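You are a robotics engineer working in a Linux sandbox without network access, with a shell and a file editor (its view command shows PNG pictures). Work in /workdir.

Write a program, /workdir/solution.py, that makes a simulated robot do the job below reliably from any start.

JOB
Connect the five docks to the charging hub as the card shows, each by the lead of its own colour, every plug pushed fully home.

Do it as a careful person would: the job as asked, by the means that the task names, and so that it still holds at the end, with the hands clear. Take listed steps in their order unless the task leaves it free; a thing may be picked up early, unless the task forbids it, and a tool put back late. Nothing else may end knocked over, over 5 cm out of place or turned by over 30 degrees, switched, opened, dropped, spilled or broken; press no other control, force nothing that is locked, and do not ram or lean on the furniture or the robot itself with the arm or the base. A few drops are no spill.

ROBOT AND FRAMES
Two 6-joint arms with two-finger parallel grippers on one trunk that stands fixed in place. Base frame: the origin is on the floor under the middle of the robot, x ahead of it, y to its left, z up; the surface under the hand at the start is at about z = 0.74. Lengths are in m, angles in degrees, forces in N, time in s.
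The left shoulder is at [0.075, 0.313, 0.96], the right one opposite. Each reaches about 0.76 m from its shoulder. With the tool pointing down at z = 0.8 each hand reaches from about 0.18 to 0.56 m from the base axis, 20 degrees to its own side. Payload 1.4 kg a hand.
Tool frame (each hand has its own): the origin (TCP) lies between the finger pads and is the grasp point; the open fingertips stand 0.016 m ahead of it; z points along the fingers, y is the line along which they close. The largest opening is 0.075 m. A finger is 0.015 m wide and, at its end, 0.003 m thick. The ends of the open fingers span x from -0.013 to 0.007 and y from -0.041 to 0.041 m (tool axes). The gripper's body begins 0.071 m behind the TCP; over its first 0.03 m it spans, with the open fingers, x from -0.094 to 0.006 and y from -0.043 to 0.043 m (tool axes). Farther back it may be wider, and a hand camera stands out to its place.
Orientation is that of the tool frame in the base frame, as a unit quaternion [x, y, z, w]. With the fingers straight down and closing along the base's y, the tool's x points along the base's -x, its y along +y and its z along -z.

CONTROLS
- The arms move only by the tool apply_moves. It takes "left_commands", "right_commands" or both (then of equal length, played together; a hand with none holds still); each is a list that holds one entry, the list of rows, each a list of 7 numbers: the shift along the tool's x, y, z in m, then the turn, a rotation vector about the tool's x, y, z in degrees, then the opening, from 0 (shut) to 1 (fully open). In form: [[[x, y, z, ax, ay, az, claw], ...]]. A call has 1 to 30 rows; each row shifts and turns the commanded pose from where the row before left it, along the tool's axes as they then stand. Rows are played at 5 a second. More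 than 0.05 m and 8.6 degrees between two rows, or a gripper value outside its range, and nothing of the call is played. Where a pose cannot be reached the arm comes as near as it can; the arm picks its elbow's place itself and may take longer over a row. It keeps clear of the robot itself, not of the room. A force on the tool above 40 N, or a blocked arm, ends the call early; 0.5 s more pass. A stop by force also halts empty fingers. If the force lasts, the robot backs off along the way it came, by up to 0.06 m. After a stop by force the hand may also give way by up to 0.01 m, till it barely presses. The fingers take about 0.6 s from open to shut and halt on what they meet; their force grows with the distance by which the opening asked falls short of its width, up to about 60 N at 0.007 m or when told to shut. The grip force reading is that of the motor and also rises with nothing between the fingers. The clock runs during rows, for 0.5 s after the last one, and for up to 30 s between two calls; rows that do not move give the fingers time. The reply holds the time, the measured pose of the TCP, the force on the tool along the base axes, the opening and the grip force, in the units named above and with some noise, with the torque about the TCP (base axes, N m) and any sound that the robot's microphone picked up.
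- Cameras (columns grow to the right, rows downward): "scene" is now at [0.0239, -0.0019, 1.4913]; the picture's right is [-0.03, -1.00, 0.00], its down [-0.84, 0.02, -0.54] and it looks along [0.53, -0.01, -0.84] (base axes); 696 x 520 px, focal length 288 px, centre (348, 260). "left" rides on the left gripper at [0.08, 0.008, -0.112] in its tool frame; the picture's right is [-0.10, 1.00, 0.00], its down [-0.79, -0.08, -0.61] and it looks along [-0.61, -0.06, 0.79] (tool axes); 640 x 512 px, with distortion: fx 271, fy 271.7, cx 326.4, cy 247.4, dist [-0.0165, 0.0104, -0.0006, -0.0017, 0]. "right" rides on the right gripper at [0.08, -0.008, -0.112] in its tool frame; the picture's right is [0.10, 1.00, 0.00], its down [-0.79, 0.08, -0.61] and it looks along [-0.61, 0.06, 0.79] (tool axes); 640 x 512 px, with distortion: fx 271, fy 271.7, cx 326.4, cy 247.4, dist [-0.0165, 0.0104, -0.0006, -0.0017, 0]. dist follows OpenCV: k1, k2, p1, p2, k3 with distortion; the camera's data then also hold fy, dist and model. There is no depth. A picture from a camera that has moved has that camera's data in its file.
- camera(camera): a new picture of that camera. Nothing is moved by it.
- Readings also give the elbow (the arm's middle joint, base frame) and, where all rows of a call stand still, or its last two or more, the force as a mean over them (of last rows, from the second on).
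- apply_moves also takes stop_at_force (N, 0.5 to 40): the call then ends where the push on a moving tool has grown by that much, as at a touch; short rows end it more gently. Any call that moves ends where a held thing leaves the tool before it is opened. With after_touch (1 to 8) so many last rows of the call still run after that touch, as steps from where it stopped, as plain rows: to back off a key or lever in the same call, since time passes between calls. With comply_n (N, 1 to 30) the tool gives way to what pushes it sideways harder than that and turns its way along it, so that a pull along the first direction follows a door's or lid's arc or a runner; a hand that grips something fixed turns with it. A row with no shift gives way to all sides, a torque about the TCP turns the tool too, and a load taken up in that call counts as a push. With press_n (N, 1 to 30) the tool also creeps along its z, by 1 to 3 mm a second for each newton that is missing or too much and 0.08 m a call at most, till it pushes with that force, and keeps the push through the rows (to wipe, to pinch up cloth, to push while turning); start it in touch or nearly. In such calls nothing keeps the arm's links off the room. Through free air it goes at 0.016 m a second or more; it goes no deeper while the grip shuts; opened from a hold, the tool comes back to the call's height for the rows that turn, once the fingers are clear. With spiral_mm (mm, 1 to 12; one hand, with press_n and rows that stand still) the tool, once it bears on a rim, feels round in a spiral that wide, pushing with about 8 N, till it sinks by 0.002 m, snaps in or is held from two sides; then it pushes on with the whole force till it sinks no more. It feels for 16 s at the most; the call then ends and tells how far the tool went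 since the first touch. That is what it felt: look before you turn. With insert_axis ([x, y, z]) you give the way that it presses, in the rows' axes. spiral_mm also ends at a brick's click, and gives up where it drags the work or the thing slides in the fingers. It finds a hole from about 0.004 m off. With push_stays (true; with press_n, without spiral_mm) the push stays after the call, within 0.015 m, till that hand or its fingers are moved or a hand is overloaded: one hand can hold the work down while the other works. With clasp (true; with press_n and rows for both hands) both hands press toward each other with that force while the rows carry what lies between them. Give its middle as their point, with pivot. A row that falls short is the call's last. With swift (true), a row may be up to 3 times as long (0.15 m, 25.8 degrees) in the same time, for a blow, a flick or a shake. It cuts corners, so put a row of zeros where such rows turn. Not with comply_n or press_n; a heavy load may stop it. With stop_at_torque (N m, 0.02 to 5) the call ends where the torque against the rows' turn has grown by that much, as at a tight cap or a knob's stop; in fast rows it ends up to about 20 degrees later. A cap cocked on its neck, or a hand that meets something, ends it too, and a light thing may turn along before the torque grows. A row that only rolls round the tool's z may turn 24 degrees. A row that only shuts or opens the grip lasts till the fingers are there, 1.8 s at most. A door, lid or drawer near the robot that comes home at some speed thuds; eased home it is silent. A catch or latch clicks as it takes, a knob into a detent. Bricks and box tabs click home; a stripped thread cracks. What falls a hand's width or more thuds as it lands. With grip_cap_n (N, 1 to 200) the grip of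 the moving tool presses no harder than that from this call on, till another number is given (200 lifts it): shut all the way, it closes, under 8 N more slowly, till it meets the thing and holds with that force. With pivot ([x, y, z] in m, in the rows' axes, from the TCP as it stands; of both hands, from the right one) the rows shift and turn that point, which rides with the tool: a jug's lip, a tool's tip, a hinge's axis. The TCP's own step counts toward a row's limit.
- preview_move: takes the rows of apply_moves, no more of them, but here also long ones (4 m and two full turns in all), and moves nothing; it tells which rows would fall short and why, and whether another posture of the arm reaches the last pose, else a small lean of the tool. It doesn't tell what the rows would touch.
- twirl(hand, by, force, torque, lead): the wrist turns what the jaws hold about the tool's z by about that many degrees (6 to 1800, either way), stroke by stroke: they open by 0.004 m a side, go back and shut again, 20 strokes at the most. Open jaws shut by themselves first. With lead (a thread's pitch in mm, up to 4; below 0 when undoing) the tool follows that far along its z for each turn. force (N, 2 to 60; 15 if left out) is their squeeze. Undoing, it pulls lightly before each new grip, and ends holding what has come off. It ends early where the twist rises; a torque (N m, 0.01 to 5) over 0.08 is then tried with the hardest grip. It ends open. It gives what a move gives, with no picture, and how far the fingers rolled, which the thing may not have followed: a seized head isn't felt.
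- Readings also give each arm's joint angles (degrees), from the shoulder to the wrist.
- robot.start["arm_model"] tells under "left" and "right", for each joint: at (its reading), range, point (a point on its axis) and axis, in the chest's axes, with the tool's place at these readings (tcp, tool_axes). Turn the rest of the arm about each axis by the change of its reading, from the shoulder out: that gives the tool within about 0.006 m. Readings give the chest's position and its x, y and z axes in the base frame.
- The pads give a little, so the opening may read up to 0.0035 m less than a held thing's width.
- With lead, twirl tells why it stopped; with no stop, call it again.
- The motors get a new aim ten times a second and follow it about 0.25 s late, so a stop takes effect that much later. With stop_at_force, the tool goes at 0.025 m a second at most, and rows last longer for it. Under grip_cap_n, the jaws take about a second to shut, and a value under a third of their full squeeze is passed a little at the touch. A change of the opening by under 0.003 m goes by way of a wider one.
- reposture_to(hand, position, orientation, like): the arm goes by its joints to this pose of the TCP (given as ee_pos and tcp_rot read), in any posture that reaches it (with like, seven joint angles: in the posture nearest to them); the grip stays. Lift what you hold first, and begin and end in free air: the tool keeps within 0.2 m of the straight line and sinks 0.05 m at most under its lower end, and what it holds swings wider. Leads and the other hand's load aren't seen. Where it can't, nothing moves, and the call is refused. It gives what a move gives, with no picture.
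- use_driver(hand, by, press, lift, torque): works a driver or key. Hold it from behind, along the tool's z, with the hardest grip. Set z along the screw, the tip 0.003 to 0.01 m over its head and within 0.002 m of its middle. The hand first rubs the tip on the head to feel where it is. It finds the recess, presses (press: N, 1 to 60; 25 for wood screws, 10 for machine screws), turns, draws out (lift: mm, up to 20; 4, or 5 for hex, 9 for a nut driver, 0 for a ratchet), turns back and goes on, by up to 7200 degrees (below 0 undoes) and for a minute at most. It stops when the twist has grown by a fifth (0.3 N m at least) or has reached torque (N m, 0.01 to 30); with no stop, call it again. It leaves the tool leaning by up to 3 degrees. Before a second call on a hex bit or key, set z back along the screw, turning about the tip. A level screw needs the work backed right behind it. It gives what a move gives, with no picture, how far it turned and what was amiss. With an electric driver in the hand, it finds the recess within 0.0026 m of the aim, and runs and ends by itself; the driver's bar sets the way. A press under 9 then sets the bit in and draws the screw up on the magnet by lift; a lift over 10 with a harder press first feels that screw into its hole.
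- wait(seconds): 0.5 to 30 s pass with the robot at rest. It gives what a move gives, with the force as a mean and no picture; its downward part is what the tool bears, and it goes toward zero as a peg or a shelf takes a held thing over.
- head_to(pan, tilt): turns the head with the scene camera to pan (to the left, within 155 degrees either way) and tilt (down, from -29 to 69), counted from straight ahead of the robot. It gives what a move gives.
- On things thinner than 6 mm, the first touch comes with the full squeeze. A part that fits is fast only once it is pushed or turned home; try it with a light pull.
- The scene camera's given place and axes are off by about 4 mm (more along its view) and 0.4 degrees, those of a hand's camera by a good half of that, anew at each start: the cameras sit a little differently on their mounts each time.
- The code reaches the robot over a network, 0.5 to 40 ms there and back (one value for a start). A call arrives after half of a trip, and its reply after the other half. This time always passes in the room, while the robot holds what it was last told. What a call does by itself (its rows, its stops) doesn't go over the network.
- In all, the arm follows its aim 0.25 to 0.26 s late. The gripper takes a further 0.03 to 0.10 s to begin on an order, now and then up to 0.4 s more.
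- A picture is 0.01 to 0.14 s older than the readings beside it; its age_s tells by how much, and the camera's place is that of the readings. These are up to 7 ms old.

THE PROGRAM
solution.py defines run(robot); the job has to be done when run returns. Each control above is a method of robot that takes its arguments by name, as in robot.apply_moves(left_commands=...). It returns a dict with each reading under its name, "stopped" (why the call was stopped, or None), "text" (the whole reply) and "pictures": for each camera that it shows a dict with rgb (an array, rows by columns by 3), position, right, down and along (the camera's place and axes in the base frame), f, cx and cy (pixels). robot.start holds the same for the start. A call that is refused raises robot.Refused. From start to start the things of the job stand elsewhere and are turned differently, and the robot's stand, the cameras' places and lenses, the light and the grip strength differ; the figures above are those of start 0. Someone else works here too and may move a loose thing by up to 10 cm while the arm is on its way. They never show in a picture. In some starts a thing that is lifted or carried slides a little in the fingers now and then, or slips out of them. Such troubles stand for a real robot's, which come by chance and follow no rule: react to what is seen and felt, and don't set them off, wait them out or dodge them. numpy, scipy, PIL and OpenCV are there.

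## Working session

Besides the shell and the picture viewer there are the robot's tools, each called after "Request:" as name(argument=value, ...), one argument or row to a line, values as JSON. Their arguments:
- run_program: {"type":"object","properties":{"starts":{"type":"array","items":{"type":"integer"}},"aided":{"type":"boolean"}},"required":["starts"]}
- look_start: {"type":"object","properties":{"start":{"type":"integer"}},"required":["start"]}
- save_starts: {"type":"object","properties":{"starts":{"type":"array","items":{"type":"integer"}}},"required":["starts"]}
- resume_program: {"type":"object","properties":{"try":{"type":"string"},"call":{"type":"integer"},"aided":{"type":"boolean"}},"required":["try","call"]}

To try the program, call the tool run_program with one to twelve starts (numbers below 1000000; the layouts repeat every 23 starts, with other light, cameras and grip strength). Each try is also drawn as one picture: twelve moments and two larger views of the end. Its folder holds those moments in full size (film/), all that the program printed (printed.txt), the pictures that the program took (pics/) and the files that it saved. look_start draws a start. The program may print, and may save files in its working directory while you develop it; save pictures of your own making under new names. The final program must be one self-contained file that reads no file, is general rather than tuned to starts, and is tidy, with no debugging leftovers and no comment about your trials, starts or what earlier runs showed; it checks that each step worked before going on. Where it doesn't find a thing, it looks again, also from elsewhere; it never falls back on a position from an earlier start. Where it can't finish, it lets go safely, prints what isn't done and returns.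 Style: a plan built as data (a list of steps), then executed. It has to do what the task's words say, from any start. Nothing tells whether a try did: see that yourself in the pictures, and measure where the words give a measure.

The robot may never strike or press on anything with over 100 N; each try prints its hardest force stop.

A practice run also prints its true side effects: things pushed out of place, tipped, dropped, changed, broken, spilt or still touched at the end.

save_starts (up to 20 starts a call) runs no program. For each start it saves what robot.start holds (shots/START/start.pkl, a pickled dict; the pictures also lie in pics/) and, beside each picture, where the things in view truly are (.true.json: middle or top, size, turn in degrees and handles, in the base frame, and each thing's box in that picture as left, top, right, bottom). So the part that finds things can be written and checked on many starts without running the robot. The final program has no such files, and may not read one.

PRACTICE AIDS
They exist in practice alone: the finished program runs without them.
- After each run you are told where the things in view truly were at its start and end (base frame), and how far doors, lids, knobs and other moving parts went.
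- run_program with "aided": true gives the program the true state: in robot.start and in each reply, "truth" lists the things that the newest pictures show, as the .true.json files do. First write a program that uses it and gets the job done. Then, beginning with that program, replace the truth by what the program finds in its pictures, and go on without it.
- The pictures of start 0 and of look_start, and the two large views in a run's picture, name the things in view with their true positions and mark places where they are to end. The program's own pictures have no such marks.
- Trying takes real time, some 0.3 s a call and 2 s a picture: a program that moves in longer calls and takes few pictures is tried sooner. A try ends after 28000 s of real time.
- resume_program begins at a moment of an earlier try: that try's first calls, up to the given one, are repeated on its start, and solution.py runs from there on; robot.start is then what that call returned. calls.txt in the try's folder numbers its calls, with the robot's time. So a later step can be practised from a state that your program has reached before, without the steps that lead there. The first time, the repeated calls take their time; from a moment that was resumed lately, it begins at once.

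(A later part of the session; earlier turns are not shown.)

```bash
cd /workdir && cat src/e_job.py
```

```text
# ---------------------------------------------------------------- the job

# From where each hand looks over the table: its place and tilt, and the middle of what it sees well.
LOOKOUTS = [("left", (-0.11, 0.37, 0.17), 0, (-0.1, 0.37)), ("left", (0.04, 0.47, 0.16), 22, (0.13, 0.42)),
            ("left", (-0.11, 0.14, 0.17), 0, (-0.1, 0.14)), ("right", (-0.11, -0.3, 0.17), 0, (-0.1, -0.3)),
            ("right", (0.04, -0.4, 0.16), 22, (0.13, -0.35)), ("right", (-0.11, -0.07, 0.17), 0, (-0.1, -0.07))]
# Sideways and upward offsets for successive tries at a socket.
NUDGES = np.array([(0, 0), (0, -0.002), (0, 0.002), (0.0015, 0), (-0.0015, 0)])
# How a plug may have moved in the fingers: the first guess along it and upward, the doubt of those two
# and of its pitch, and by how much that guess has to fit better than the others.
SLIDES = [(0, 0, 0.003, 0.0007, 0.04, 0), (-0.005, 0, 0.003, 0.0007, 0.04, 0.02), (0.005, 0, 0.003, 0.0007, 0.04, 0.02),
          (0, 0, 0.003, 0.003, 0.12, 0.12), (0, -0.004, 0.003, 0.003, 0.12, 0.12)]


class Job:
    def __init__(self, robot):
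        self.rig = Rig(robot)
        self.table = self.ports = None
        self.planners = {}
        self.inspected = 0

    def carry_out(self, plan):
        """Run the steps in their order, each up to its number of tries. True if all of them worked."""
        return all([self.attempt(*step) for step in plan])

    def attempt(self, tries, action, *arguments):
        for _ in range(tries):
            try:
                if action(*arguments) is not False:
                    return True
            except Setback as setback:
                print(f"{action.__name__} {' '.join(map(str, arguments))}: {setback}")
                self.let_go()
        return False

    def socket(self, colour, kind):
        return Pose([0, PORT_Y[self.ports[colour]] if kind == "hub" else DOCK_Y[colour], SOCKET_Z])

    def missing(self):
        return [(colour, kind) for colour in COLOURS for kind in PLUG_SIZE
                if not self.table or (colour, kind) not in self.table.seated]

    def use(self, arm):
        """Clear the other arm away."""
        if self.rig.active not in (None, arm):
            self.rig.active.park()
        self.rig.active = arm
        return arm

    def park(self, side):
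        self.rig.arms[side].park()
        if self.rig.active is self.rig.arms[side]:
            self.rig.active = None

    # Getting to know the scene

    def find_scene(self):
        for pan, tilt in ((0, 58), (-10, 50), (10, 64), (0, 45)):
            self.rig.call("head_to", pan=pan, tilt=tilt)
            view = View(self.rig.call("camera", camera="scene")["pictures"]["scene"])
            station = find_station(view)
            if station:
                view.camera = station.inv() * view.camera
                card = Card(view)
                if card.match > 0.45:
                    card.read(view)
                    self.rig.calibration = Calibration(station)
                    self.rig.table = self.table = Table(card)
                    return
        raise Setback("the charging station and its card were not found")

    def calibrate(self, side):
        arm, mount = self.use(self.rig.arms[side]), None
        for y in (0.06, 0.12, 0.0, 0.18):
            arm.travel(Pose([-0.12, 0.02 + arm.sign * y, 0.05], hand_axes(0, np.radians(20))), opening=0.075)
            if not mount:
                mount = fit_fingertips(View(self.rig.call("camera", camera=side)["pictures"][side]), arm.mount)
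                arm.mount = mount or arm.mount
            if arm.look().fixed and mount:
                return
        raise Setback("the hand's camera could not be calibrated")

    def look_over(self, number):
        side, place, tilt, _ = LOOKOUTS[number]
        arm = self.use(self.rig.arms[side])
        arm.travel(Pose(place, hand_axes(0, np.radians(tilt))), opening=0)
        view = arm.look()
        self.table.take_in(view, {colour for colour, _ in self.missing()})
        if not self.table.card.ports():
            self.table.card.read(view)
        LOG("seen", number, self.table.show())

    def read_card(self):
        card = self.table.card
        for y in (0.0, 0.08, -0.08, 0.16):
            if card.ports():
                break
            arm = self.use(self.rig.arms["right" if card.place[1] + y < 0.15 else "left"])
            arm.travel(Pose([-0.08, card.place[1] + y - 0.03, 0.2], hand_axes(0, np.radians(25))), opening=0)
            card.read(arm.look())
        self.ports = card.ports()
        if not self.ports:
            raise Setback("the card could not be read")

    def rank(self, colour):
        """Leads on the left come first, and on each side those that no other lead lies in the way of."""
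        places = [plug.pose.p for plug in self.table.plugs[colour]] or [np.array([1, DOCK_Y[colour]])]
        return places[0][1] < 0, min(place[0] + 0.5 * abs(place[1]) for place in places)

    # Getting hold of a plug

    def connect(self, colour, kind):
        """Take the plug and bring it to its socket, or at least nearer. True once it is seated."""
        if (colour, kind) not in self.table.seated:
            planner = self.planners.setdefault((colour, kind), Planner(self.rig, colour, kind, self.socket(colour, kind)))
            hold = self.approach(planner)
            LOG("HOLD", colour, kind, hold.purpose, hold.arm.side, "cost %.1f" % hold.cost, hold.pose.p, "tilt %.0f" % np.degrees(np.arccos(-hold.pose.R[2, 2])), "heading %.0f" % np.degrees(np.arctan2(-hold.pose.R[0, 1], hold.pose.R[1, 1])), hold.end and hold.end.p)
            planner.failed.append(hold.pose)
            {"insert": self.insert, "shift": self.shift, "drag": self.drag}[hold.purpose](hold, planner)
            planner.failed.pop()
        return (colour, kind) in self.table.seated

    def search(self, colour, kind):
        """Look for the plug from one place after another, beginning near where it is thought to be."""
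        side, near = self.rig.active and self.rig.active.side, self.table.last_seen[colour, kind][:2]
        for number in np.argsort([np.linalg.norm(out[3] - near) + 0.1 * (out[0] != side) for out in LOOKOUTS]):
            self.look_over(number)
            if self.table.plug(colour, kind):
                return

    def approach(self, planner):
        """Hover over the best grip, looking and choosing anew until the choice stands."""
        colour, kind = planner.colour, planner.kind
        hold, searched = planner.choose() if self.table.plug(colour, kind) else NO_HOLD, False
        for turn in range(6):
            if not (hold.purpose or searched):
                self.search(colour, kind)
                hold, searched = planner.choose(), True
            if not hold.purpose:
                break
            arm, hover, plug = self.use(hold.arm), hold.pose.shifted(HOVER), self.table.plug(colour, kind)
            arm.travel(hover, opening=hold.opening, lift=0.07)
            self.table.take_in(arm.look(), [colour])
            LOG("hover", hold.purpose, self.table.show(colour), (arm.pose().p - hover.p) * 1000)
            if plug and not self.table.plug(colour, kind):
                self.table.last_seen[colour, kind] = plug.pose.p
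                hold, searched = NO_HOLD, False
                continue
            hold = planner.choose(0.3 + 0.6 * turn)
            if hold.arm is arm and np.linalg.norm(hover.twist_to(hold.pose.shifted(HOVER)) * Chain.SCALE) < 0.035:
                return hold
        raise Setback("no grip on it was found")

    @staticmethod
    def touch_down(hold, press):
        """Bring the open fingers down until they lie on the table."""
        arm, above = hold.arm, hold.pose.shifted(0.003 * UP)
        for _ in range(3):
            arm.go(hold.pose.shifted(0.018 * UP), above, opening=hold.opening)
            LOG("   down", above.local(arm.pose().p) * 1000)
            if np.linalg.norm((arm.pose().p - above.p)[:2]) < 0.003:
                break
        arm.go(hold.pose.shifted(-press * UP), free=False)

    def pick_up(self, hold, planner):
        """Close the fingers on the plug and lift it off the table."""
        arm, plug = hold.arm, self.table.plug(planner.colour, planner.kind)
        self.touch_down(hold, 0.005)
        arm.close()
        tool = arm.pose()
        height = tool(REAR_CORNER)[2]
        LOG("took", "gap %.1f" % (arm.gap * 1000), (tool.p - hold.pose.p) * 1000, "height %.1f" % (height * 1000), "plug z %.1f" % (plug.pose.p[2] * 1000))
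        self.table.forget(plug.colour)
        if arm.gap < 0.008:
            raise Setback("the fingers missed it")
        side = tool.R[:, 1] * np.sign(tool.R[:, 1] @ np.cross(UP, plug.pose.R[:, 0]))
        ahead = unit(np.cross(side, UP))
        place = np.r_[plug.pose.p[:2], plug.size[2] / 2 + (height if height < 0.0025 else 0)]
        arm.held = plug.placed(tool.inv() * Pose(place, np.c_[ahead, side, np.cross(ahead, side)]))
        arm.held.pose.p[1] = 0
        arm.go(hold.pose.shifted(0.02 * UP))

    def check_hold(self, arm):
        """Look where the plug sits in the fingers."""
        plug = arm.held
        if not plug.fills(arm.gap):
            raise Setback(f"the fingers are {arm.gap * 1000:.1f} mm apart, which is not its width")
        view = arm.look()
        guess, ignore, fits = view.tool * plug.pose, dock_mask(view, plug.colour), []
        for along, up, doubt_along, doubt_up, doubt_pitch, handicap in SLIDES:
            modes = np.diag([doubt_along, 0.0006, doubt_up, 0.015, doubt_pitch, 0.015]) @ np.kron(np.eye(2), guess.R.T)
            fits.append(plug.placed(guess * Pose([along, 0, up])).refined(view, modes.T @ modes, (6, 3, 2), ignore, 0.0004))
            fits[-1].fit -= handicap
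        seen = max(fits, key=lambda fitted: fitted.fit)
        front, rear = seen.pose.local(view.tool(np.array([FRONT_CORNER, REAR_CORNER])))
        LOG("held", fits.index(seen), "fit %.2f" % seen.fit, (guess.local(seen.pose.p) * 1000).round(1), np.degrees(rotvec(guess.R.T @ seen.pose.R)).round(1), "front %.1f" % (front[0] * 1000), "rear z %.1f" % (rear[2] * 1000), "| free %.2f" % (fits[3].fit + 0.12), (guess.local(fits[3].pose.p) * 1000).round(1))
        if seen.fit < 0.3:
            raise Setback("it is not seen in the fingers")
        plug.pose = view.tool.inv() * seen.pose
        if not (-0.004 < front[0] < 0.0125 and rear[2] < 0.003):
            raise Setback("it sits badly in the fingers")

    # Plugging in

    def at_socket(self, plug, depth, sideways=0.0, up=0.0):
        """The pose of the hand that holds the plug with the tongue's tip that deep in its socket."""
        offset = [depth - plug.tongue - plug.size[0] / 2, sideways, up]
        return self.socket(plug.colour, plug.kind).shifted(offset) * plug.pose.inv()

    def insert(self, hold, planner):
        self.pick_up(hold, planner)
        arm, plug = hold.arm, hold.arm.held
        for _, kind in [key for key in self.missing() if key[0] == plug.colour]:
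            if Plug(plug.colour, kind, plug.pose).fills(arm.gap):
                plug.kind = kind
        self.check_hold(arm)
        # The plug leads the way, so that its cable trails straight behind it, and turns only near the socket.
        port = self.socket(plug.colour, plug.kind).p[1]
        across = hold.pose.p[1] - port
        via = Pose([-0.085, port + 0.1 * np.sign(across), 0.047], about(2, -0.87 * np.sign(across))) * plug.pose.inv()
        vias = [via] if abs(across) > 0.15 and arm.ease(via[None], arm.gap)[0] > 0 else []
        waiting = (-0.035 if plug.kind == "hub" else -0.07, 0, 0.018)
        self.table.last_seen[plug.colour, plug.kind] = (hold.pose.p + [-0.1, port, 0]) / 2
        arm.travel(*vias, self.at_socket(plug, *waiting), step=0.025, lift=0.06)
        for nudge in NUDGES:
            self.check_hold(arm)
            self.line_up(arm, nudge)
            if self.push(arm, nudge):
                return self.leave(arm)
            arm.go(self.at_socket(plug, -0.012, *nudge), self.at_socket(plug, *waiting))
        raise Setback("it did not go into its socket")

    def line_up(self, arm, nudge):
        """Bring the tongue right before its socket."""
        before, front = (self.at_socket(arm.held, depth, *nudge) for depth in (-0.017, -0.007))
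        arm.go(before, front)
        arm.look()
        for _ in range(3):
            LOG("front", (arm.pose().p - front.p) * 1000)
            if np.linalg.norm((arm.pose().p - front.p)[1:]) < 0.0012:
                return
            arm.go(before, front, step=0.008)

    def push(self, arm, nudge=(0, 0)):
        """Feel whether the tongue enters, then push harder and harder. True if the plug snaps home."""
        plug, snaps = arm.held, self.rig.snaps

        def press(depth, forces):
            q = arm.solve(self.at_socket(plug, depth, *nudge))[0]
            tool, jac, _ = arm.chain.forward(q)
            way = self.rig.calibration.base.R[0]
            torques = np.outer(forces, np.r_[way, np.cross(tool.R @ plug.pose.p, way)] @ jac)
            arm.follow(np.tile(q, (len(forces), 1)), torques=torques, free=False)
            tip = arm.pose().p - self.at_socket(plug, 0, *nudge).p
            LOG("   push", max(forces), (tip * 1000).round(1), "tongue %.1f" % (plug.tongue * 1000))
            return tip

        tip = press(0.002, [0, 2, 4.5, 7, 7])
        if tip[0] > 0.002 and np.linalg.norm(tip[1:]) < 0.006:
            for force in (16, 22, 27):
                if self.rig.snaps == snaps:
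                    press(plug.tongue, force * np.array([0.45, 0.75, 1, 1, 0.7, 0.35, 0]))
        return self.rig.snaps > snaps

    def leave(self, arm):
        """Let go of a seated plug."""
        plug = arm.held
        self.table.seated[plug.colour, plug.kind] = plug.placed(self.socket(plug.colour, plug.kind).shifted([-plug.size[0] / 2, 0, 0]))
        LOG("SEATED", plug.colour, plug.kind)
        arm.open(plug.size[1] + 0.008)
        arm.go(arm.pose().shifted([-0.006, 0, 0.025]), step=0.01)

    # Moving a plug that cannot be taken straight to its socket

    def shift(self, hold, planner):
        self.pick_up(hold, planner)
        arm, plug, end = hold.arm, hold.arm.held, hold.end
        self.table.last_seen[plug.colour, plug.kind] = (hold.pose.p + end.p) / 2
        arm.travel(end.shifted(HOVER), step=0.025, lift=0.06)
        arm.go(end, free=False)
        lying = arm.pose() * plug.pose
        self.table.plugs[plug.colour] = [plug.placed(Pose([*lying.p[:2], plug.size[2] / 2], about(2, lying.yaw)))]
        self.release(arm, hold.opening)

    def drag(self, hold, planner):
        arm, end = hold.arm, hold.end
        self.touch_down(hold, 0.008)
        arm.close(0.0005)
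        LOG("pinched", "gap %.1f" % (arm.gap * 1000), (arm.pose().p - hold.pose.p) * 1000)
        if arm.gap < 0.0013:
            raise Setback("the fingers missed the cable")
        self.table.forget(planner.colour)
        self.table.last_seen[planner.colour, planner.kind] = (hold.pose.p + 3 * end.p) / 4
        arm.travel(end.shifted(0.015 * UP), step=0.02, lift=0.04)
        arm.go(end, free=False)
        LOG("dragged", "gap %.1f" % (arm.gap * 1000))
        self.release(arm, hold.opening)

    @staticmethod
    def release(arm, opening):
        arm.open(opening)
        arm.go(arm.pose().shifted(HOVER), free=False)

    def let_go(self):
        """Lay down whatever the hand holds, clear of the station, and lift the hand."""
        arm = self.rig.active
        if arm is None:
            return
        tool = arm.pose()
        if arm.held:
            self.table.last_seen[arm.held.colour, arm.held.kind] = tool.p
        if arm.held and arm.gap > 0.008 and tool.p[2] > 0.028:
            back = min(-0.1 - tool.p[0], 0) if -0.27 < tool.p[1] < 0.35 else 0
            lowest = min(tool(REAR_CORNER)[2], tool(arm.held.corners())[:, 2].min())
            arm.go(tool.shifted([back, 0, 0]), tool.shifted([back, 0, 0.002 - lowest]), free=False)
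        if arm.held or arm.pose().p[2] < 0.05:
            self.release(arm, max(arm.opening, arm.gap + 0.01))
        arm.regain_aim()

    # Making sure

    def best_arm(self, socket):
        """The arm and the tilt that suit a socket best."""
        costs = [(cost, side, tilt) for side, arm in self.rig.arms.items()
                 for cost, tilt in zip(socket_cost(arm, socket) + tilt_cost(TILTS) + 0.5 * (arm is not self.rig.active), TILTS)]
        _, side, tilt = min(costs)
        return self.use(self.rig.arms[side]), tilt

    def some_came_out(self):
        return self.rig.snaps - self.rig.pops < len(self.table.seated)

    def check_sounds(self):
        if self.some_came_out():
            self.inspect()

    def inspect(self):
        """Look for empty sockets; if that does not explain what was heard, try one plug after another."""
        if self.inspected == self.rig.snaps + self.rig.pops:
            return
        for y in sorted((-0.182, 0, 0.222), key=lambda y: y * (-self.rig.active.sign if self.rig.active else 1)):
            arm, _ = self.best_arm(Pose([0, y, SOCKET_Z]))
            arm.travel(Pose([-0.04, y, 0.1], hand_axes(0, np.radians(20))), opening=0)
            view = arm.look()
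            for place in station_marks(view, view.camera, 2)[:, :3]:
                for key in list(self.table.seated):
                    if np.allclose(place, self.socket(*key).p):
                        LOG("EMPTY", key)
                        self.unseat(*key)
        for plug in reversed(list(self.table.seated.values())):
            if self.some_came_out():
                self.press_home(plug)
        self.rig.pops = self.rig.snaps - len(self.table.seated)
        self.inspected = self.rig.snaps + self.rig.pops

    def unseat(self, colour, kind):
        self.table.last_seen[colour, kind] = self.table.seated.pop((colour, kind)).pose.p - [0.06, 0, 0]

    def press_home(self, plug):
        arm, tilt = self.best_arm(self.socket(plug.colour, plug.kind))
        pose = grip_pose(plug.pose.p, 0.0, tilt, 0.0, SOCKET_Z - 0.005)
        arm.travel(pose.shifted(HOVER), opening=plug.size[1] + 0.008)
        arm.look()
        arm.go(pose.shifted(0.018 * UP), pose, free=False)
        arm.close()
        LOG("PRESS", plug.colour, plug.kind, "gap %.1f" % (arm.gap * 1000))
        if plug.fills(arm.gap):
            arm.held = plug.placed(arm.pose().inv() * plug.pose)
            self.push(arm)
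            self.leave(arm)
        else:
            self.unseat(plug.colour, plug.kind)
            self.release(arm, plug.size[1] + 0.008)


def run(robot):
    job = Job(robot)
    # A step is the number of tries it gets, an action and its arguments.
    finding = [(1, job.park, "left"), (1, job.park, "right"), (2, job.find_scene)]
    survey = [(2, job.calibrate, "right"), (2, job.look_over, 4), (2, job.look_over, 3),
              (2, job.calibrate, "left"), (2, job.look_over, 1), (2, job.look_over, 0), (2, job.read_card)]
    ending = [(3, job.park, "left"), (3, job.park, "right")]
    if job.carry_out(finding) and job.carry_out(survey):
        wiring = [step for colour in sorted(COLOURS, key=job.rank) for kind in ("hub", "dock")
                  for step in ((6, job.connect, colour, kind), (2, job.check_sounds))]
        job.carry_out((wiring + [(2, job.inspect)]) * 3)
    job.carry_out(ending)
    print("Not connected:", ", ".join(f"the {colour} {kind} plug" for colour, kind in job.missing()) or "nothing")
```

```bash
cd /workdir && cat src/b_xleads.py; cat src/b_wcard.py
```

```text
# ---------------------------------------------------------------- plugs and cables

SLEEVE = np.array([(-0.014, 0, 0), (-0.029, 0, 0)])


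class Plug:
    """A plug's body; its x leads to the tongue, its y across the wide side."""

    def __init__(self, colour, kind, pose, fit=0.0):
        self.colour, self.kind, self.pose, self.fit = colour, kind, pose, fit

    @property
    def size(self):
        return PLUG_SIZE[self.kind]

    @property
    def tongue(self):
        return TONGUE["wide" if self.kind == "hub" else DOCK_SOCKET[self.colour]]

    @property
    def on_side(self):
        return abs(self.pose.R[2, 1]) > 0.7

    @property
    def width(self):
        return self.size[2 if self.on_side else 1]

    def fills(self, gap):
        """Is this what the gripper reads when it holds the plug by its narrow sides?"""
        return abs(gap + 0.0005 - self.size[1]) < 0.0012

    def placed(self, pose, fit=0.0):
        return Plug(self.colour, self.kind, pose, fit)

    def corners(self, sleeve=0.0):
        return self.pose(box_points(-self.size / 2 - [sleeve, 0, 0], self.size / 2, 2))

    def refined(self, view, spread, reaches, ignore=None, sunk=0.0):
        """The plug fitted to its outline in the picture; spread is the covariance of its pose, as a twist.

        Parts of the outline that touch the mask 'ignore' are left out; the finger pads hide 'sunk' of its width."""
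        x, inside, prior = np.zeros(6), view.colour(self.colour), np.linalg.inv(spread)
        for reach in reaches:
            now = self.pose.moved(x)
            points, normals, tangents = box_outline(self.size - [0, sunk, 0], PLUG_ROUNDING, now.local(view.camera.p),
                                                    max(0.001, 1.5 * view.pixel_size(now.p)))
            uv, out = view.edge_normals(now(points), normals @ now.R.T, tangents @ now.R.T)
            keep = (uv > 4).all(1) & (uv < view.size - 5).all(1)
            keep &= ~near_segment(uv + out, view.project(now(SLEEVE)), 0.0042 / view.pixel_size(now.p))
            if ignore is not None:
                keep &= sample(ignore, uv + 2 * out) == 0
            if keep.sum() < 10:
                return self.placed(now)
            points, out = points[keep], out[keep]
            seen, clear = view.find_edges(inside, uv[keep], out, reach)

            def residuals(y):
                return ((view.project(self.pose.moved(y)(points)) - seen) * out).sum(1) * (clear > 0.4)

            x, _ = robust_fit(residuals, x, prior, max(0.4, reach / 5))
        fit = (np.exp(-(residuals(x) / 0.8) ** 2) * (clear > 0.4)).mean() - 0.004 * x @ prior @ x
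        return self.placed(self.pose.moved(x), fit)


def near_segment(points, segment, radius):
    start, way = segment[0], segment[1] - segment[0]
    share = np.clip((points - start) @ way / (way @ way + 1e-9), 0, 1)
    return np.linalg.norm(points - start - share[..., None] * way, axis=-1) < radius


def lying_shapes(view, colour, uv):
    """For each kind of plug, flat and on its side: the pose that best covers the blob at this pixel."""
    spot, yaws = view.on_level(uv, 0.006), np.radians(np.arange(0, 360, 6))
    sight = unit(spot - view.camera.p)
    level = unit(np.cross(sight, UP))
    plane = np.array([level, np.cross(sight, level)])
    wide, narrow = (np.moveaxis(np.mgrid[-n:n + 1, -n:n + 1], 0, -1).astype(np.float32) / 1000 for n in (42, 32))
    pixels = view.project(spot + wide @ plane)
    patch = ((2 * sample(view.colour(colour), pixels) - 1) * view.shows(pixels, 1)).astype(np.float32)
    found = []
    for kind, size in PLUG_SIZE.items():
        for roll in (0, np.pi / 2):
            best = (-1, None, None)
            for axes in about(2, yaws) @ about(0, roll):
                edges = (plane @ axes * (size / 2 - 0.0003)).T
                normals = unit(edges[:, ::-1] * [1, -1])
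                outside = (np.abs(narrow @ normals.T) - np.abs(normals @ edges.T).sum(1)).max(-1)
                sleeve = SLEEVE @ axes.T @ plane.T
                template = np.clip(-outside / 0.001, -1, 1) * (outside < 0.003) * np.where(outside > -0.003, 1, 0.5)
                template[(outside > 0) & near_segment(narrow, sleeve, 0.0042)] = 0
                template[(outside > 0) & near_segment(narrow, sleeve, 0.0018)] = 1
                scores = cv2.matchTemplate(patch, (template / np.abs(template).sum()).astype(np.float32), cv2.TM_CCORR)
                if scores.max() > best[0]:
                    best = (scores.max(), axes, np.array(np.unravel_index(scores.argmax(), scores.shape)) - 10)
            cover, axes, shift = best
            middle = view.on_level(view.project(spot + shift / 1000 @ plane), np.abs(axes[2]) @ size / 2)
            found.append(Plug(colour, kind, Pose(middle, axes), cover))
    return found


def find_plugs(view, colour, usable):
    """The plugs of this colour that lie on the table; usable masks the pixels that show the table."""
    mask = ((view.colour(colour) > 0.5) & usable).astype(np.uint8)
    thickness = cv2.GaussianBlur(cv2.distanceTransform(mask, cv2.DIST_L2, 5), (0, 0), 0.8)
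    rows, columns = np.nonzero((thickness > 1.5) & (thickness == cv2.dilate(thickness, disc(3))))
    if not len(rows):
        return []
    uv = np.c_[columns, rows].astype(float)
    spots = view.on_level(uv, 0.006)
    radii = thickness[rows, columns] * view.camera.local(spots)[:, 2] / view.lens[0, 0]
    plugs, tried = [], []
    for i in np.argsort(-radii):
        if radii[i] < 0.0042 or len(tried) == 5 or any(np.linalg.norm(spots[i] - spot) < 0.012 for spot in tried):
            continue
        tried.append(spots[i])
        shapes = lying_shapes(view, colour, uv[i])
        fits = []
        for shape in shapes:
            if shape.fit > max(0.5, max(other.fit for other in shapes) - 0.15):
                plug = shape.refined(view, lying_spread(view, shape.pose), (4, 2, 2))
                plug.fit = (plug.fit + shape.fit) / 2 - 0.06 * plug.on_side
                fits.append(plug)
        if fits:
            plugs.append(max(fits, key=lambda plug: plug.fit))
    kept = []
    for plug in sorted(plugs, key=lambda plug: -plug.fit):
        if plug.fit > 0.52 and all(np.linalg.norm(plug.pose.p - other.pose.p) > 0.012 for other in kept):
            kept.append(plug)
    return kept[:2]


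def lying_spread(view, pose):
    """How a plug on the table, or on a cable there, may differ from its first guess."""
    ray = (view.camera.p - pose.p) / (view.camera.p - pose.p)[2]
    ahead, across = pose.R[:, 0], np.cross(UP, pose.R[:, 0])
    modes = np.array([np.r_[ahead, 0, 0, 0] * 0.003, np.r_[across, 0, 0, 0] * 0.003, np.r_[ray, 0, 0, 0] * 0.0012,
                      np.r_[0, 0, 0, ahead] * 0.05, np.r_[0, 0, 0, across] * 0.05, np.r_[0, 0, 0, UP] * 0.1])
    return modes.T @ modes


def cover_mask(view, points, margin):
    """The pixels that the hull of these points covers, as far as it is in front of the camera."""
    mask = np.zeros(view.image.shape[:2], np.uint8)
    seen = view.camera.local(points)
    points = points[seen[:, 2] > 0.25 * np.linalg.norm(seen, axis=1)]
    if len(points) > 2:
        cv2.fillConvexPoly(mask, cv2.convexHull(np.round(view.project(points)).astype(np.int32)), 1)
        mask = cv2.dilate(mask, disc(margin))
    return mask


def box_points(low, high, count=4):
    return vectors(*combinations(*[np.linspace(a, b, count) for a, b in zip(low, high)]))


def dock_mask(view, colour, margin=0.0015):
    """The pixels of a dock with its collar and the knob at its back."""
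    low, high = station_boxes()[colour]
    top = [(0.079 + 0.033 * np.cos(a), DOCK_Y[colour] + 0.033 * np.sin(a), z)
           for a in np.linspace(0, 2 * np.pi, 12) for z in (0.04, 0.062)]
    return cover_mask(view, box_points(low - margin, high + margin), 1) | cover_mask(view, np.array(top), 2)


class Table:
    """What the pictures last showed of the leads: a map of each colour, and the loose and the seated plugs."""

    PITCH = 0.002

    def __init__(self, card):
        self.card = card
        self.cells = vectors(*np.meshgrid(*[np.arange(a, b, self.PITCH) for a, b in zip(*TABLE)], indexing="ij"), 0.002)
        self.cables = {colour: np.zeros(self.cells.shape[:2], np.float32) for colour in COLOURS}
        self.plugs = {colour: [] for colour in COLOURS}
        self.last_seen = {(colour, kind): np.array([0, 2 * y, 0]) for colour, y in DOCK_Y.items() for kind in PLUG_SIZE}
        self.seated = {}

    def hidden(self, view):
        """The pixels in which something stands before the table."""
        mask = view.blocked | cover_mask(view, self.card.pose_at(self.card.place)(Card.OUTLINE), 4)
        mask |= cover_mask(view, box_points(*station_boxes()["hub"]), 0)
        for colour, y in DOCK_Y.items():
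            mask |= dock_mask(view, colour)
            mask |= cover_mask(view, box_points((0.053, y - 0.026, 0.04), (0.105, y + 0.026, 0.22)), 0)
        for plug in self.seated.values():
            mask |= cover_mask(view, plug.corners(0.012), 3)
        return mask

    def take_in(self, view, colours):
        """Renew the maps where the picture shows the table, and look for the plugs of the given colours."""
        hidden = self.hidden(view)

        def in_sight(points, margin):
            uv = view.project(points)
            near = np.linalg.norm(points - view.camera.p, axis=-1) < min(0.6, 3.3 * view.camera.p[2])
            return uv, near & view.shows(uv, margin) & (sample(hidden, uv) == 0)

        spots = view.on_level(np.stack(np.meshgrid(*[np.arange(1.5, n, 4) for n in view.size]), -1), 0.006)
        on_table = ((spots[..., :2] > TABLE[0] - 0.012) & (spots[..., :2] < TABLE[1] + 0.012)).all(-1)
        on_table = cv2.resize((on_table & in_sight(spots, 0)[1]).astype(np.uint8), tuple(view.size))
        uv, visible = in_sight(self.cells, 1)
        for colour, cable in self.cables.items():
            shown = view.colour(colour)
            if colour in colours:
                new = find_plugs(view, colour, on_table > hidden)
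                for plug in new:
                    shown = shown * (cover_mask(view, plug.corners(), 2) == 0)
                    for known in self.plugs[colour]:
                        if np.linalg.norm(plug.pose.p - known.pose.p) < 0.012 and known.fit > plug.fit:
                            plug.kind, plug.fit = known.kind, known.fit
                old = [plug for plug in self.plugs[colour] if not in_sight(plug.corners(), 6)[1].all()
                       and all(np.linalg.norm(plug.pose.p - other.pose.p) > 0.025 for other in new)]
                self.plugs[colour] = self.pair_up(colour, new + old)
            cable[visible] = sample(shown, uv[visible])

    def pair_up(self, colour, plugs):
        """A lead has one plug of each kind; the first ones in the list count."""
        loose = [kind for kind in PLUG_SIZE if (colour, kind) not in self.seated]
        plugs = plugs[:len(loose)]
        for plug in plugs:
            kind = plug.kind if plug.kind in loose else loose[0]
            plug.kind = loose.pop(loose.index(kind))
        return plugs

    def plug(self, colour, kind):
        return next((plug for plug in self.plugs[colour] if plug.kind == kind), None)

    def forget(self, colour):
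        """The lead is about to move."""
        self.last_seen.update({(colour, plug.kind): plug.pose.p for plug in self.plugs[colour]})
        self.plugs[colour] = []
        self.cables[colour] *= 0

    def clutter(self, but=None):
        """A map of what lies on the table but for one plug; plugs count threefold."""
        total = sum(self.cables.values())
        for plug in sum(self.plugs.values(), []):
            if plug is not but:
                cv2.fillConvexPoly(total, cv2.convexHull(np.round(self.cell(plug.corners())).astype(np.int32)), 3)
        return total

    def cell(self, points):
        return ((points[..., :2] - TABLE[0]) / self.PITCH)[..., ::-1]

    def cable_points(self, colour):
        """Points along the middle of a cable, and its direction at each."""
        smooth = cv2.GaussianBlur(self.cables[colour], (0, 0), 1.3)
        dx, dy = np.gradient(smooth)
        (xx, xy), yy = np.gradient(dx), np.gradient(dy)[1]
        i, j = np.nonzero(smooth > 0.25)
        heading = 0.5 * np.arctan2(2 * xy[i, j], (xx - yy)[i, j])
        points, across = self.cells[i, j], about(2, heading)[..., 1]
        beside = np.maximum(*[sample(smooth, self.cell(points + side * across)) for side in (-0.002, 0.002)])
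        ridge = smooth[i, j] - beside
        kept = []
        for k in np.argsort(-ridge)[:np.count_nonzero(ridge > 0)]:
            if not kept or np.linalg.norm(points[kept] - points[k], axis=1).min() > 0.005:
                kept.append(k)
        return points[kept], heading[kept]


# ---------------------------------------------------------------- the card

class Card:
    """The card on its stand: five rows, each a coloured label joined by a line to a dark port label."""

    ROWS = 0.2213 - 0.0489 * np.arange(5)
    OUTLINE = vectors(0, *combinations(np.linspace(-0.212, 0.212, 5), np.linspace(0, 0.3, 4)))
    FIGURES = [draw_strokes([np.array(stroke) * [1.32, 1.44] for stroke in strokes], 3, (10, 13), 1.0)
               for strokes in DIGITS.values()]

    def __init__(self, view):
        rough = self.search(view, np.array([0.28, 0.03, 0]), 0.012, (15, 20, 6), 250)[0]
        self.place, self.match = self.settle(view, rough)
        self.colours = np.zeros((len(self.ROWS), len(COLOURS)))
        self.digits = np.zeros((len(self.ROWS), len(DIGITS)))

    @staticmethod
    def pose_at(place):
        return Pose(place * [1, 1, 0], about(2, place[..., 2]) @ about(1, np.radians(30)))

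    def search(self, view, around, step, counts, probes):
        """The place (x, y, yaw) on a grid at which the labels match best, and how well."""
        across, height = (np.arange(probes) * 0.618034 % 1 - 0.5) * 0.408, np.linspace(0.003, 0.246, probes)
        inside = np.minimum(np.minimum(0.0194 - np.abs(height[:, None] - self.ROWS).min(1), 0.193 - np.abs(across)),
                            np.abs(across + 0.0327) - 0.0447)
        paper = np.clip(-inside / step * 2, -1, 1)
        places = around + np.stack(combinations(*[np.arange(-n, n + 1) for n in counts]), -1) * step * [1, 1, 6]
        pale = cv2.GaussianBlur(view.image.min(2), (0, 0), 0.3 + 0.3 * step / view.pixel_size(around * [1, 1, 0]))
        scores = []
        for some in np.array_split(places, len(places) * probes // 10000):
            pose = self.pose_at(some)
            uv = view.project(vectors(0, across, height) @ np.swapaxes(pose.R, 1, 2) + pose.p[:, None])
            values, shown = sample(pale, uv).T, view.shows(uv).T
            values = (values - (values * shown).sum(0) / (shown.sum(0) + 1e-9)) * shown
            scores = np.r_[scores, unit(paper - paper.mean()) @ values / (np.linalg.norm(values, axis=0) + 1)]
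        return places[scores.argmax()], scores.max()

    def settle(self, view, place):
        for step in (0.005, 0.002, 0.001):
            place, match = self.search(view, place, step, (3, 3, 3), 2000)
        return place, match

    def read(self, view):
        """Add what this picture shows of each row's colour and digit."""
        pose = self.pose_at(self.settle(view, self.place)[0])
        down, right = np.mgrid[-17:18, -14:15] / 1000
        figures = [cv2.GaussianBlur(figure, (0, 0), 550 * view.pixel_size(pose.p)) for figure in self.FIGURES]
        for row, height in enumerate(self.ROWS):
            uv = view.project(pose(vectors(0, *combinations(np.linspace(0.02, 0.18, 17), height + np.r_[-0.014, 0.014]))))
            self.colours[row] += [(sample(view.colour(name), uv) * view.shows(uv)).mean() for name in COLOURS]
            uv = view.project(pose(vectors(0, -0.1757 - right, height - down)))
            scores = np.array([best_match(sample(view.image.min(2), uv), figure)[0] for figure in figures])
            if view.shows(uv).all() and scores.max() > 0.82:
                self.digits[row] += np.maximum(scores - scores.max() + 0.2, 0)

    def ports(self):
        """The port of each colour; None while the reading is in doubt."""
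        choices = []
        for table in (self.colours, self.digits):
            orders = np.array(list(permutations(range(len(table)))))
            scores = table[np.arange(len(table)), orders].sum(1)
            if np.diff(np.sort(scores))[-1] < 0.08:
                return None
            choices.append(orders[scores.argmax()])
        return {list(COLOURS)[colour]: list(DIGITS)[digit] for colour, digit in zip(*choices)}
```

```bash
cd /workdir && cat src/b_view.py; cat dev/brief.sh dev/c1.py dev/rep.py dev/fol.py dev/show.py; ls runs; ls runs/* | head -60
```

```text
# ---------------------------------------------------------------- pictures

def sample(image, uv):
    """The image's values at pixel places of any shape; zero outside it."""
    flat = np.asarray(uv, np.float32).reshape(-1, 2)
    padded = np.vstack([flat, np.zeros((256 - len(flat) % 256, 2), np.float32)]).reshape(-1, 256, 2)
    values = cv2.remap(image, padded, None, cv2.INTER_LINEAR).reshape((-1,) + image.shape[2:])
    return values[:len(flat)].reshape(np.shape(uv)[:-1] + image.shape[2:])


def disc(radius):
    return cv2.getStructuringElement(cv2.MORPH_ELLIPSE, (2 * int(radius) + 1,) * 2)


def draw_strokes(strokes, width, half, pitch):
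    """Strokes (mm) as an image of 2 * half mm a side with pixels of pitch mm."""
    fine = 4
    count = [int(round(h / pitch)) for h in half]
    image = np.zeros(((2 * count[1] + 1) * fine, (2 * count[0] + 1) * fine), np.uint8)
    for stroke in strokes:
        line = (np.array(stroke) * [1, -1] / pitch + count) * fine + (fine - 1) / 2
        cv2.polylines(image, [np.round(line * 16).astype(np.int32)], False, 255,
                      int(round(width / pitch * fine)), cv2.LINE_AA, 4)
    return cv2.resize(image.astype(np.float32), None, fx=1 / fine, fy=1 / fine, interpolation=cv2.INTER_AREA)


def best_match(patch, template):
    """Score and sub-pixel offset (from the patch's middle) of the template's best place."""
    scores = cv2.matchTemplate(patch, template, cv2.TM_CCOEFF_NORMED)
    j, i = np.unravel_index(scores.argmax(), scores.shape)
    if not (0 < j < scores.shape[0] - 1 and 0 < i < scores.shape[1] - 1):
        return 0.0, np.zeros(2)
    peaks = [0.5 * (a - c) / (a - 2 * b + c - 1e-9) for a, b, c in (scores[j, i - 1:i + 2], scores[j - 1:j + 2, i])]
    return scores[j, i], np.array([i, j]) + peaks - (np.array(scores.shape[::-1]) - 1) / 2


class View:
    """One picture, white-balanced, with its camera."""

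    def __init__(self, picture):
        axes = np.array([picture["right"], picture["down"], picture["along"]]).T
        self.camera = Pose(picture["position"], Rotation.from_matrix(axes).as_matrix())
        self.lens = np.array([[picture["f"], 0, picture["cx"]], [0, picture.get("fy", picture["f"]), picture["cy"]],
                              [0, 0, 1.0]])
        self.dist = np.array(picture.get("dist", np.zeros(5)), float)
        image = picture["rgb"].astype(np.float32)
        pixels = image[::4, ::4].reshape(-1, 3)
        high, low = pixels.max(1), pixels.min(1)
        grey = pixels[(high > 80) & (high < 245) & (high - low < 0.22 * high)]
        if len(grey) > 200:
            image /= np.median(grey / grey.mean(1, keepdims=True), axis=0)
        self.image = image
        self.hsv = cv2.cvtColor(image / 255, cv2.COLOR_RGB2HSV)
        self.size = np.array(image.shape[1::-1])
        self.blocked = np.zeros(image.shape[:2], np.uint8)
        self.maps = {}

    def colour(self, name):
        """How surely each pixel has this colour, from 0 to 1."""
        if name not in self.maps:
            hue, width, saturation = COLOURS[name]
            off = np.abs((self.hsv[..., 0] - hue + 180) % 360 - 180)
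            self.maps[name] = (np.clip((1.25 * width - off) / (0.5 * width), 0, 1)
                               * np.clip((self.hsv[..., 1] / saturation - 0.3) / 0.5, 0, 1)
                               * np.clip((self.hsv[..., 2] - 0.06) / 0.08, 0, 1))
        return self.maps[name]

    def project(self, points, camera=None):
        c = (camera or self.camera).local(points)
        depth = np.maximum(c[..., 2], 1e-4)
        x, y = np.clip(c[..., 0] / depth, -20, 20), np.clip(c[..., 1] / depth, -20, 20)
        r2 = np.minimum(x * x + y * y, 4)
        k1, k2, p1, p2, k3 = self.dist
        gain = 1 + r2 * (k1 + r2 * (k2 + r2 * k3))
        u = x * gain + 2 * p1 * x * y + p2 * (r2 + 2 * x * x)
        v = y * gain + p1 * (r2 + 2 * y * y) + 2 * p2 * x * y
        return np.stack([self.lens[0, 0] * u + self.lens[0, 2], self.lens[1, 1] * v + self.lens[1, 2]], -1)

    def rays(self, uv, camera=None):
        uv = np.asarray(uv, float)
        xy = cv2.undistortPoints(uv.reshape(-1, 1, 2), self.lens, self.dist).reshape(-1, 2)
        return (np.c_[xy, np.ones(len(xy))] @ (camera or self.camera).R.T).reshape(uv.shape[:-1] + (3,))

    def on_level(self, uv, z):
        rays = self.rays(uv)
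        return self.camera.p + rays * ((z - self.camera.p[2]) / np.minimum(rays[..., 2], -1e-3))[..., None]

    def shows(self, uv, margin=5):
        return (uv > margin).all(-1) & (uv < self.size - 1 - margin).all(-1) & (sample(self.blocked, uv) == 0)

    def pixel_size(self, point):
        return np.linalg.norm(point - self.camera.p) / self.lens[0, 0]

    def edge_normals(self, points, normals, tangents, camera=None):
        """Pixel places of outline points and the outward direction there."""
        uv = self.project(points, camera)
        along = unit(self.project(points + 1e-4 * tangents, camera) - uv)
        out = self.project(points + 1e-4 * normals, camera) - uv
        return uv, unit(out - along * (out * along).sum(-1, keepdims=True))

    def find_edges(self, inside, uv, normals, reach):
        """Where, within reach along the normals, the map 'inside' ends, and how clearly."""
        t = np.arange(-reach - 4, reach + 4.01, 0.5)
        across = np.array([-1, 0, 1])[:, None] * (normals[:, ::-1] * [1, -1])[:, None, None]
        spots = uv[:, None, None] + t[:, None, None] * normals[:, None, None] + across
        member, colour = sample(inside, spots).mean(2), sample(self.image, spots).mean(2)
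        k = np.arange(8, len(t) - 8)
        inner, outer = k[:, None] - np.arange(2, 7), k[:, None] + np.arange(2, 7)
        step = member[:, inner].mean(2) - member[:, outer].mean(2) + 0.25 * (member[:, k - 1] - member[:, k + 1])
        best = np.argmax(step - 0.25 * (t[k] / reach) ** 2, 1)
        row = np.arange(len(uv))
        col = row[:, None]
        contrast = colour[col, inner[best]].mean(1) - colour[col, outer[best]].mean(1)
        profile = np.einsum("nmc,nc->nm", colour, contrast)
        slope = np.zeros_like(profile)
        slope[:, 1:-1] = profile[:, :-2] - profile[:, 2:]
        window = k[best][:, None] + np.arange(-3, 4)
        peak = window[row, np.argmax(slope[col, window], 1)]
        weight = np.maximum(slope[col, peak[:, None] + np.arange(-2, 3)] - 0.4 * slope[row, peak][:, None], 0)
        offset = t[peak] + 0.5 * (weight @ np.arange(-2, 3)) / (weight.sum(1) + 1e-9)
        return uv + offset[:, None] * normals, step[row, best]


def gripper_parts(gap):
    """Corners of the gripper's body and of its two fingers, in the tool's frame."""
    body = [(x, y, z) for x in (-0.094, 0.007) for y in (-0.043, 0.043) for z in (-0.064, -0.10)]
    finger = np.array([(0.007, 0, 0.016), (0.007, 0.003, 0.016), (-0.013, 0, 0.016), (-0.013, 0.003, 0.016),
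                       (0.007, 0.009, -0.008), (0.007, 0.025, -0.06), (-0.06, 0.025, -0.06), (0.007, 0.002, -0.07),
                       (-0.06, 0.002, -0.07)]) + [0, gap / 2, 0]
    return [np.array(body), finger, finger * [1, -1, 1]]


def gripper_mask(view, mount, gap, margin):
    mask = np.zeros(view.image.shape[:2], np.uint8)
    for part in gripper_parts(gap):
        cv2.fillConvexPoly(mask, cv2.convexHull(np.round(view.project(part, mount)).astype(np.int32)), 1)
    return cv2.dilate(mask, disc(margin))


# ---------------------------------------------------------------- the charging station

def station_boxes():
    boxes = {name: (np.array([0, y - DOCK_SIZE[1] / 2, 0]), DOCK_SIZE * [1, 0.5, 1] + [0, y, 0])
             for name, y in DOCK_Y.items()}
    boxes["hub"] = (HUB_SIZE * [0, -0.5, 0], HUB_SIZE * [1, 0.5, 1])
    return boxes


MARK_PITCH = 0.3
MARKS = ([(np.array([0, y, DIGIT_Z]), draw_strokes(DIGITS[n], 2.2, (6.5, 8), MARK_PITCH)) for n, y in PORT_Y.items()]
         + [(np.array([0, y, SOCKET_Z]), draw_strokes(RIMS["wide"], 0.8, (8.4, 5), MARK_PITCH))
            for y in PORT_Y.values()]
         + [(np.array([0, y, SOCKET_Z]), draw_strokes(RIMS[DOCK_SOCKET[name]], 0.8, (6.6, 5.4), MARK_PITCH))
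            for name, y in DOCK_Y.items()])


def station_edges(view, camera, reach):
    """Outline points of the docks with the pixel places found for them; the camera is in the station's frame."""
    boxes, found = station_boxes(), [np.zeros((0, 7))]
    for name in DOCK_Y:
        middle = sum(boxes[name]) / 2
        spacing = max(0.004, 2.5 * np.linalg.norm(camera.p - middle) / view.lens[0, 0])
        points, normals, tangents = box_outline(DOCK_SIZE, DOCK_ROUNDING, camera.p - middle, spacing)
        keep = (points[:, 0] < 0.005) | (points[:, 2] < 0.015)
        points = points + middle
        uv, out = view.edge_normals(points, normals, tangents, camera)
        keep &= view.shows(uv)
        for other, (low, high) in boxes.items():
            if other != name:
                keep &= ~behind_box(camera.p, points, low - 0.001, high + 0.001)
        if keep.any():
            seen, clear = view.find_edges(view.colour(name), uv[keep], out[keep], reach)
            found.append(np.c_[points[keep], seen, out[keep]][clear > 0.5])
    return np.vstack(found)


def station_marks(view, camera, reach):
    """The same for the digits and sockets: two rows for each, one along u and one along v."""
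    pale, found = view.image.min(2), [np.zeros((0, 7))]
    for place, template in MARKS:
        uv = view.project(place, camera)
        sight = place - camera.p
        pixel = np.linalg.norm(sight) / view.lens[0, 0] * 1000 / MARK_PITCH
        if not ((uv > 8).all() and (uv < view.size - 9).all()) or unit(sight)[0] < 0.35 or pixel > 5:
            continue
        half = np.array(template.shape) // 2 + int(min(reach * pixel, 30)) + 2
        down, right = np.mgrid[-half[0]:half[0] + 1, -half[1]:half[1] + 1] * MARK_PITCH / 1000
        patch = sample(pale, view.project(place - np.stack([0 * down, right, down], -1), camera))
        score, offset = best_match(patch, cv2.GaussianBlur(template, (0, 0), 0.7 * pixel))
        if score > 0.66:
            seen = view.project(place - np.r_[0, offset] * MARK_PITCH / 1000, camera)
            found.append(np.array([np.r_[place, seen, 2, 0], np.r_[place, seen, 0, 2]]))
    return np.vstack(found)


def fit_station(view, camera_of, x, prior, reaches):
    """Refine x so that camera_of(x), the camera in the station's frame, explains the picture.

    Returns x, what the picture tells of it, and the number of features that agree."""
    info, agree = np.zeros((len(x), len(x))), 0
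    for reach in reaches:
        camera = camera_of(x)
        found = np.vstack([station_edges(view, camera, reach), station_marks(view, camera, reach)])
        if len(found) < 12:
            return x, 0 * info, 0

        def residuals(y):
            return ((view.project(found[:, :3], camera_of(y)) - found[:, 3:5]) * found[:, 5:]).sum(1)

        x, info = robust_fit(residuals, x, prior, max(0.4, reach / 5))
        agree = int((np.abs(residuals(x)) < 0.8).sum())
    return x, info, agree


def dock_overlap(view, cameras, shifts):
    """For each camera (in the station's frame) and pixel shift: how well the docks cover their colours."""
    side = np.linspace(-0.028, 0.028, 5)
    inner = [(0, y, z) for y in side for z in (0.005, 0.017, 0.04)] + [(0.02, y, 0.045) for y in side]
    outer = [(-0.006, y, 0) for y in side] + [(0, y, z) for y in (-0.037, 0.037) for z in (0.005, 0.018, 0.03)]
    weights = np.r_[np.ones(len(inner)), -np.ones(len(outer))]
    scores = np.zeros((len(cameras), len(shifts)))
    for name, y in DOCK_Y.items():
        evidence = cv2.GaussianBlur((view.colour(name) - 0.3) * (view.blocked == 0), (0, 0), 1.2)
        points = np.array(inner + outer) + [0, y, 0]
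        for score, camera in zip(scores, cameras):
            score += sample(evidence, view.project(points, camera) + shifts[:, None]) @ weights
    return scores


def find_station(view):
    """The station's pose from a picture of the whole table, or None."""
    x, y = np.meshgrid(np.arange(0.3, 0.7, 0.008), np.arange(-0.35, 0.25, 0.008))
    places = np.stack([x.ravel(), y.ravel(), np.full(x.size, TABLE_Z)], -1)
    probes = np.array([(0, -0.022, 0.012), (0, 0.022, 0.012), (0.004, -0.025, 0.045), (0.004, 0.025, 0.045),
                       (0.045, -0.026, 0.045), (0.045, 0.026, 0.045), (-0.014, -0.02, 0), (-0.014, 0.02, 0)])
    weights = np.array([1, 1, 1, 1, 1, 1, -1, -1])
    evidence = {name: cv2.GaussianBlur(view.colour(name), (0, 0), 1.0) for name in DOCK_Y}
    best, station = 0.0, None
    for yaw in np.radians(np.arange(-24, 25, 3)):
        turn = Pose(R=rot(yaw * UP))
        scores = sum(sample(evidence[name], view.project(places[:, None] + turn(probes + [0, y, 0]))) @ weights
                     for name, y in DOCK_Y.items())
        if scores.max() > best:
            best, station = scores.max(), Pose(places[scores.argmax()], turn.R)
    if best < 16:
        return None

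    def placed(x):
        return station.moved(np.r_[x[:2], 0, 0, 0, x[2]])

    x, _, agree = fit_station(view, lambda x: placed(x).inv() * view.camera, np.zeros(3),
                              np.diag(1 / np.array([0.03, 0.03, 0.1]) ** 2), (4, 3, 2))
    return placed(x) if agree > 30 else None


def fit_fingertips(view, mount):
    """The camera's pose on the gripper, from the outline of the open fingertips; None if they aren't clear."""
    rim = ([(0.0407 + 0.18 * (0.015 - z), z, 1, 0.18) for z in np.arange(-0.008, 0.0141, 0.002)]
           + [(0.0371 - 0.3 * (0.014 - z), z, -1, 0.3) for z in np.arange(0.007, 0.0141, 0.001)]
           + [(y, 0.016, 0, 1) for y in (0.0392, 0.0395, 0.0398)])
    rim = np.vstack([np.array(rim) * [side, 1, side, 1] for side in (-1, 1)])
    points = np.c_[np.full(len(rim), 0.007), rim[:, :2]]
    normals = np.c_[np.zeros(len(rim)), rim[:, 2:]]
    tangents = np.cross(normals, [1, 0, 0])
    bright = view.hsv[..., 2]
    ground = np.median(sample(bright, view.project([(0.007, y, 0.03) for y in np.arange(-0.05, 0.05, 0.005)], mount)))
    dark = np.clip((0.8 - bright / ground) / 0.3, 0, 1).astype(np.float32)
    shifts = np.stack(np.meshgrid(*[np.arange(-0.009, 0.0091, 0.001)] * 2, np.arange(-0.009, 0.0091, 0.003)), -1)
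    shifts = shifts.reshape(-1, 1, 3) @ mount.R.T
    cover = (sample(dark, view.project(points - 0.001 * normals - shifts, mount))
             - sample(dark, view.project(points + 0.001 * normals - shifts, mount))).sum(1)
    x, miss = shifts[cover.argmax(), 0], np.ones(1)
    for reach in (3, 2, 2):
        uv, out = view.edge_normals(points, normals, tangents, mount.shifted(x))
        seen, clear = view.find_edges(dark, uv, out, reach)
        keep = clear > 0.4

        def residuals(y):
            return ((view.project(points, mount.shifted(y)) - seen) * out).sum(1)[keep]

        x, _ = robust_fit(residuals, x, np.eye(3) / 0.005 ** 2, 0.5)
        miss = np.abs(residuals(x))
    return mount.shifted(x) if (miss < 0.8).sum() > 0.7 * len(points) else None

# brief.sh START [pattern]
f=$(ls -d /workdir/runs/*_start$1 | tail -1)/log.txt
grep -vE "\] fix " $f | sed -e 's/  */ /g' -e 's/\[ /[/g' -e 's/ \]/]/g' | cut -c1-${W:-150}
from lib import *
import sys
run=sorted(glob.glob('/workdir/runs/*_start'+sys.argv[1]))[-1]
start,calls=load_calls(run)
for i in range(int(sys.argv[2])-1,int(sys.argv[3])):
    n,kw,r=calls[i]
    print('-----',i+1,n,{k:(np.round(v[0],4) if k.endswith('commands') else v) for k,v in kw.items()})
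    side='left' if 'left_commands' in kw else 'right'
    print('\n'.join(l[:400] for l in r['text'].split('\n') if not l.startswith(('chest','head pan','right' if side=='left' else 'left'))))
# replay a run with its own solution.py; hooks given by the importing script
from lib import *
def replay(start,hook,upto=None,src=None):
    run=sorted(glob.glob('/workdir/runs/*_start%s'%start))[-1]
    G={}; exec(open(src or run+'/solution.py').read().split('import pickle as _pickle')[0],G); G['LOG']=lambda *a:None; G['print']=lambda *a:None
    R=Replay(run,upto); G['R']=R; hook(G,R)
    try: G['run'](R)
    except Replay.End: pass
    return G
from rep import *
import sys
OUT=[]
def hook(G,R):
    fol=G['Arm'].follow; snd=G['Arm'].send
    def send(self,motors,opening=None):
        self.sent=np.array(motors); return snd(self,motors,opening)
    def follow(self,path,opening=None,torques=0.0,free=True):
        m0=self.motors; l0=self.lags.copy(); a0=self.chain.inverse(self.aim)[0]; motors=path-self.bend(path)
        fol(self,path,opening,torques,free)
        OUT.append(dict(call=R.i,side=self.side,m0=m0,a0=a0,target=motors,aims=self.sent,m1=self.motors,lags=l0,free=free,caller=sys._getframe(2).f_code.co_name,w=self.weight_torques(path),torques=torques,tool=(self.pose().p),jac=self.chain.forward(path[-1])[1]))
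    G['Arm'].follow=follow; G['Arm'].send=send
for s in sys.argv[1:]:
    OUT=[]; replay(s,hook); pickle.dump(OUT,open(f'/workdir/dev/fol{s}.pkl','wb')); print(s,len(OUT))
# show.py scale cols crop run:call ... (nearest picture at or before the call; scene pics with s)
from lib import load_calls
C={}
import sys,glob,os,cv2,numpy as np
sc,cols,crop=float(sys.argv[1]),int(sys.argv[2]),sys.argv[3]; ims=[]
for a in sys.argv[4:]:
    if ':' in a: r,a=a.split(':'); run=sorted(glob.glob(f'/workdir/runs/*_start{r}'))[-1] if '_' not in r else glob.glob(f'/workdir/runs/{r}*')[0]
    if a.startswith('f'): f=sorted(glob.glob(run+'/film/*.png'))[int(a[1:])]
    else:
        P=[f for n,f in sorted((int(os.path.basename(f).split('_')[0]),f) for f in glob.glob(run+'/pics/*.png')) if n]
        if run not in C: C[run]=[i+1 for i,c in enumerate(load_calls(run)[1]) if c[2].get('pictures')]
        k=max(i for i,n in enumerate(C[run]) if n<=int(a)); f=P[k]; a=str(C[run][k])
    im=cv2.imread(f)
    if 'scene' not in f and 'film' not in f: im=im[::-1,::-1]
    if crop!='-': x0,y0,x1,y1=map(int,crop.split(',')); im=im[y0:y1,x0:x1]
    im=np.ascontiguousarray(cv2.resize(im,None,fx=sc,fy=sc,interpolation=cv2.INTER_CUBIC if sc>1 else cv2.INTER_AREA))
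    cv2.putText(im,run.split('start')[1]+':'+a+' '+os.path.basename(f)[:-4].split('_')[1],(3,14),0,0.5,(255,0,255),1); ims.append(im)
h=max(i.shape[0] for i in ims); w=max(i.shape[1] for i in ims)
ims=[cv2.copyMakeBorder(i,0,h-i.shape[0],0,w-i.shape[1],0) for i in ims]
while len(ims)%cols: ims.append(np.zeros_like(ims[0]))
cv2.imwrite('/workdir/dev/v.png',np.vstack([np.hstack(ims[i:i+cols]) for i in range(0,len(ims),cols)]))
003_start10
004_start10
005_start10
005_start21
005_start8
006_start10
007_start10
007_start33
008_start10
009_start46
009_start47
009_start48
009_start50
009_start53
009_start54
009_start58
009_start60
009_start63
009_start64
009_start66
009_start68
010_start102
010_start104
010_start92
010_start99
011_start117
011_start122
011_start125
011_start127
runs/003_start10:
pics

runs/004_start10:
calls.txt
film
film.png
log.pkl
pics
printed.txt
solution.py

runs/005_start10:
calls.txt
film
film.png
log.pkl
pics
printed.txt
solution.py

runs/005_start21:
calls.txt
film
film.png
log.pkl
pics
printed.txt
solution.py

runs/005_start8:
calls.txt
film
film.png
log.pkl
pics
printed.txt
solution.py

runs/006_start10:
calls.pkl
calls.txt
film
film.png
log.txt
pics
printed.txt
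solution.py

runs/007_start10:
calls.pkl
calls.txt
film
film.png
log.txt
out.pkl
pics
printed.txt
solution.py
```

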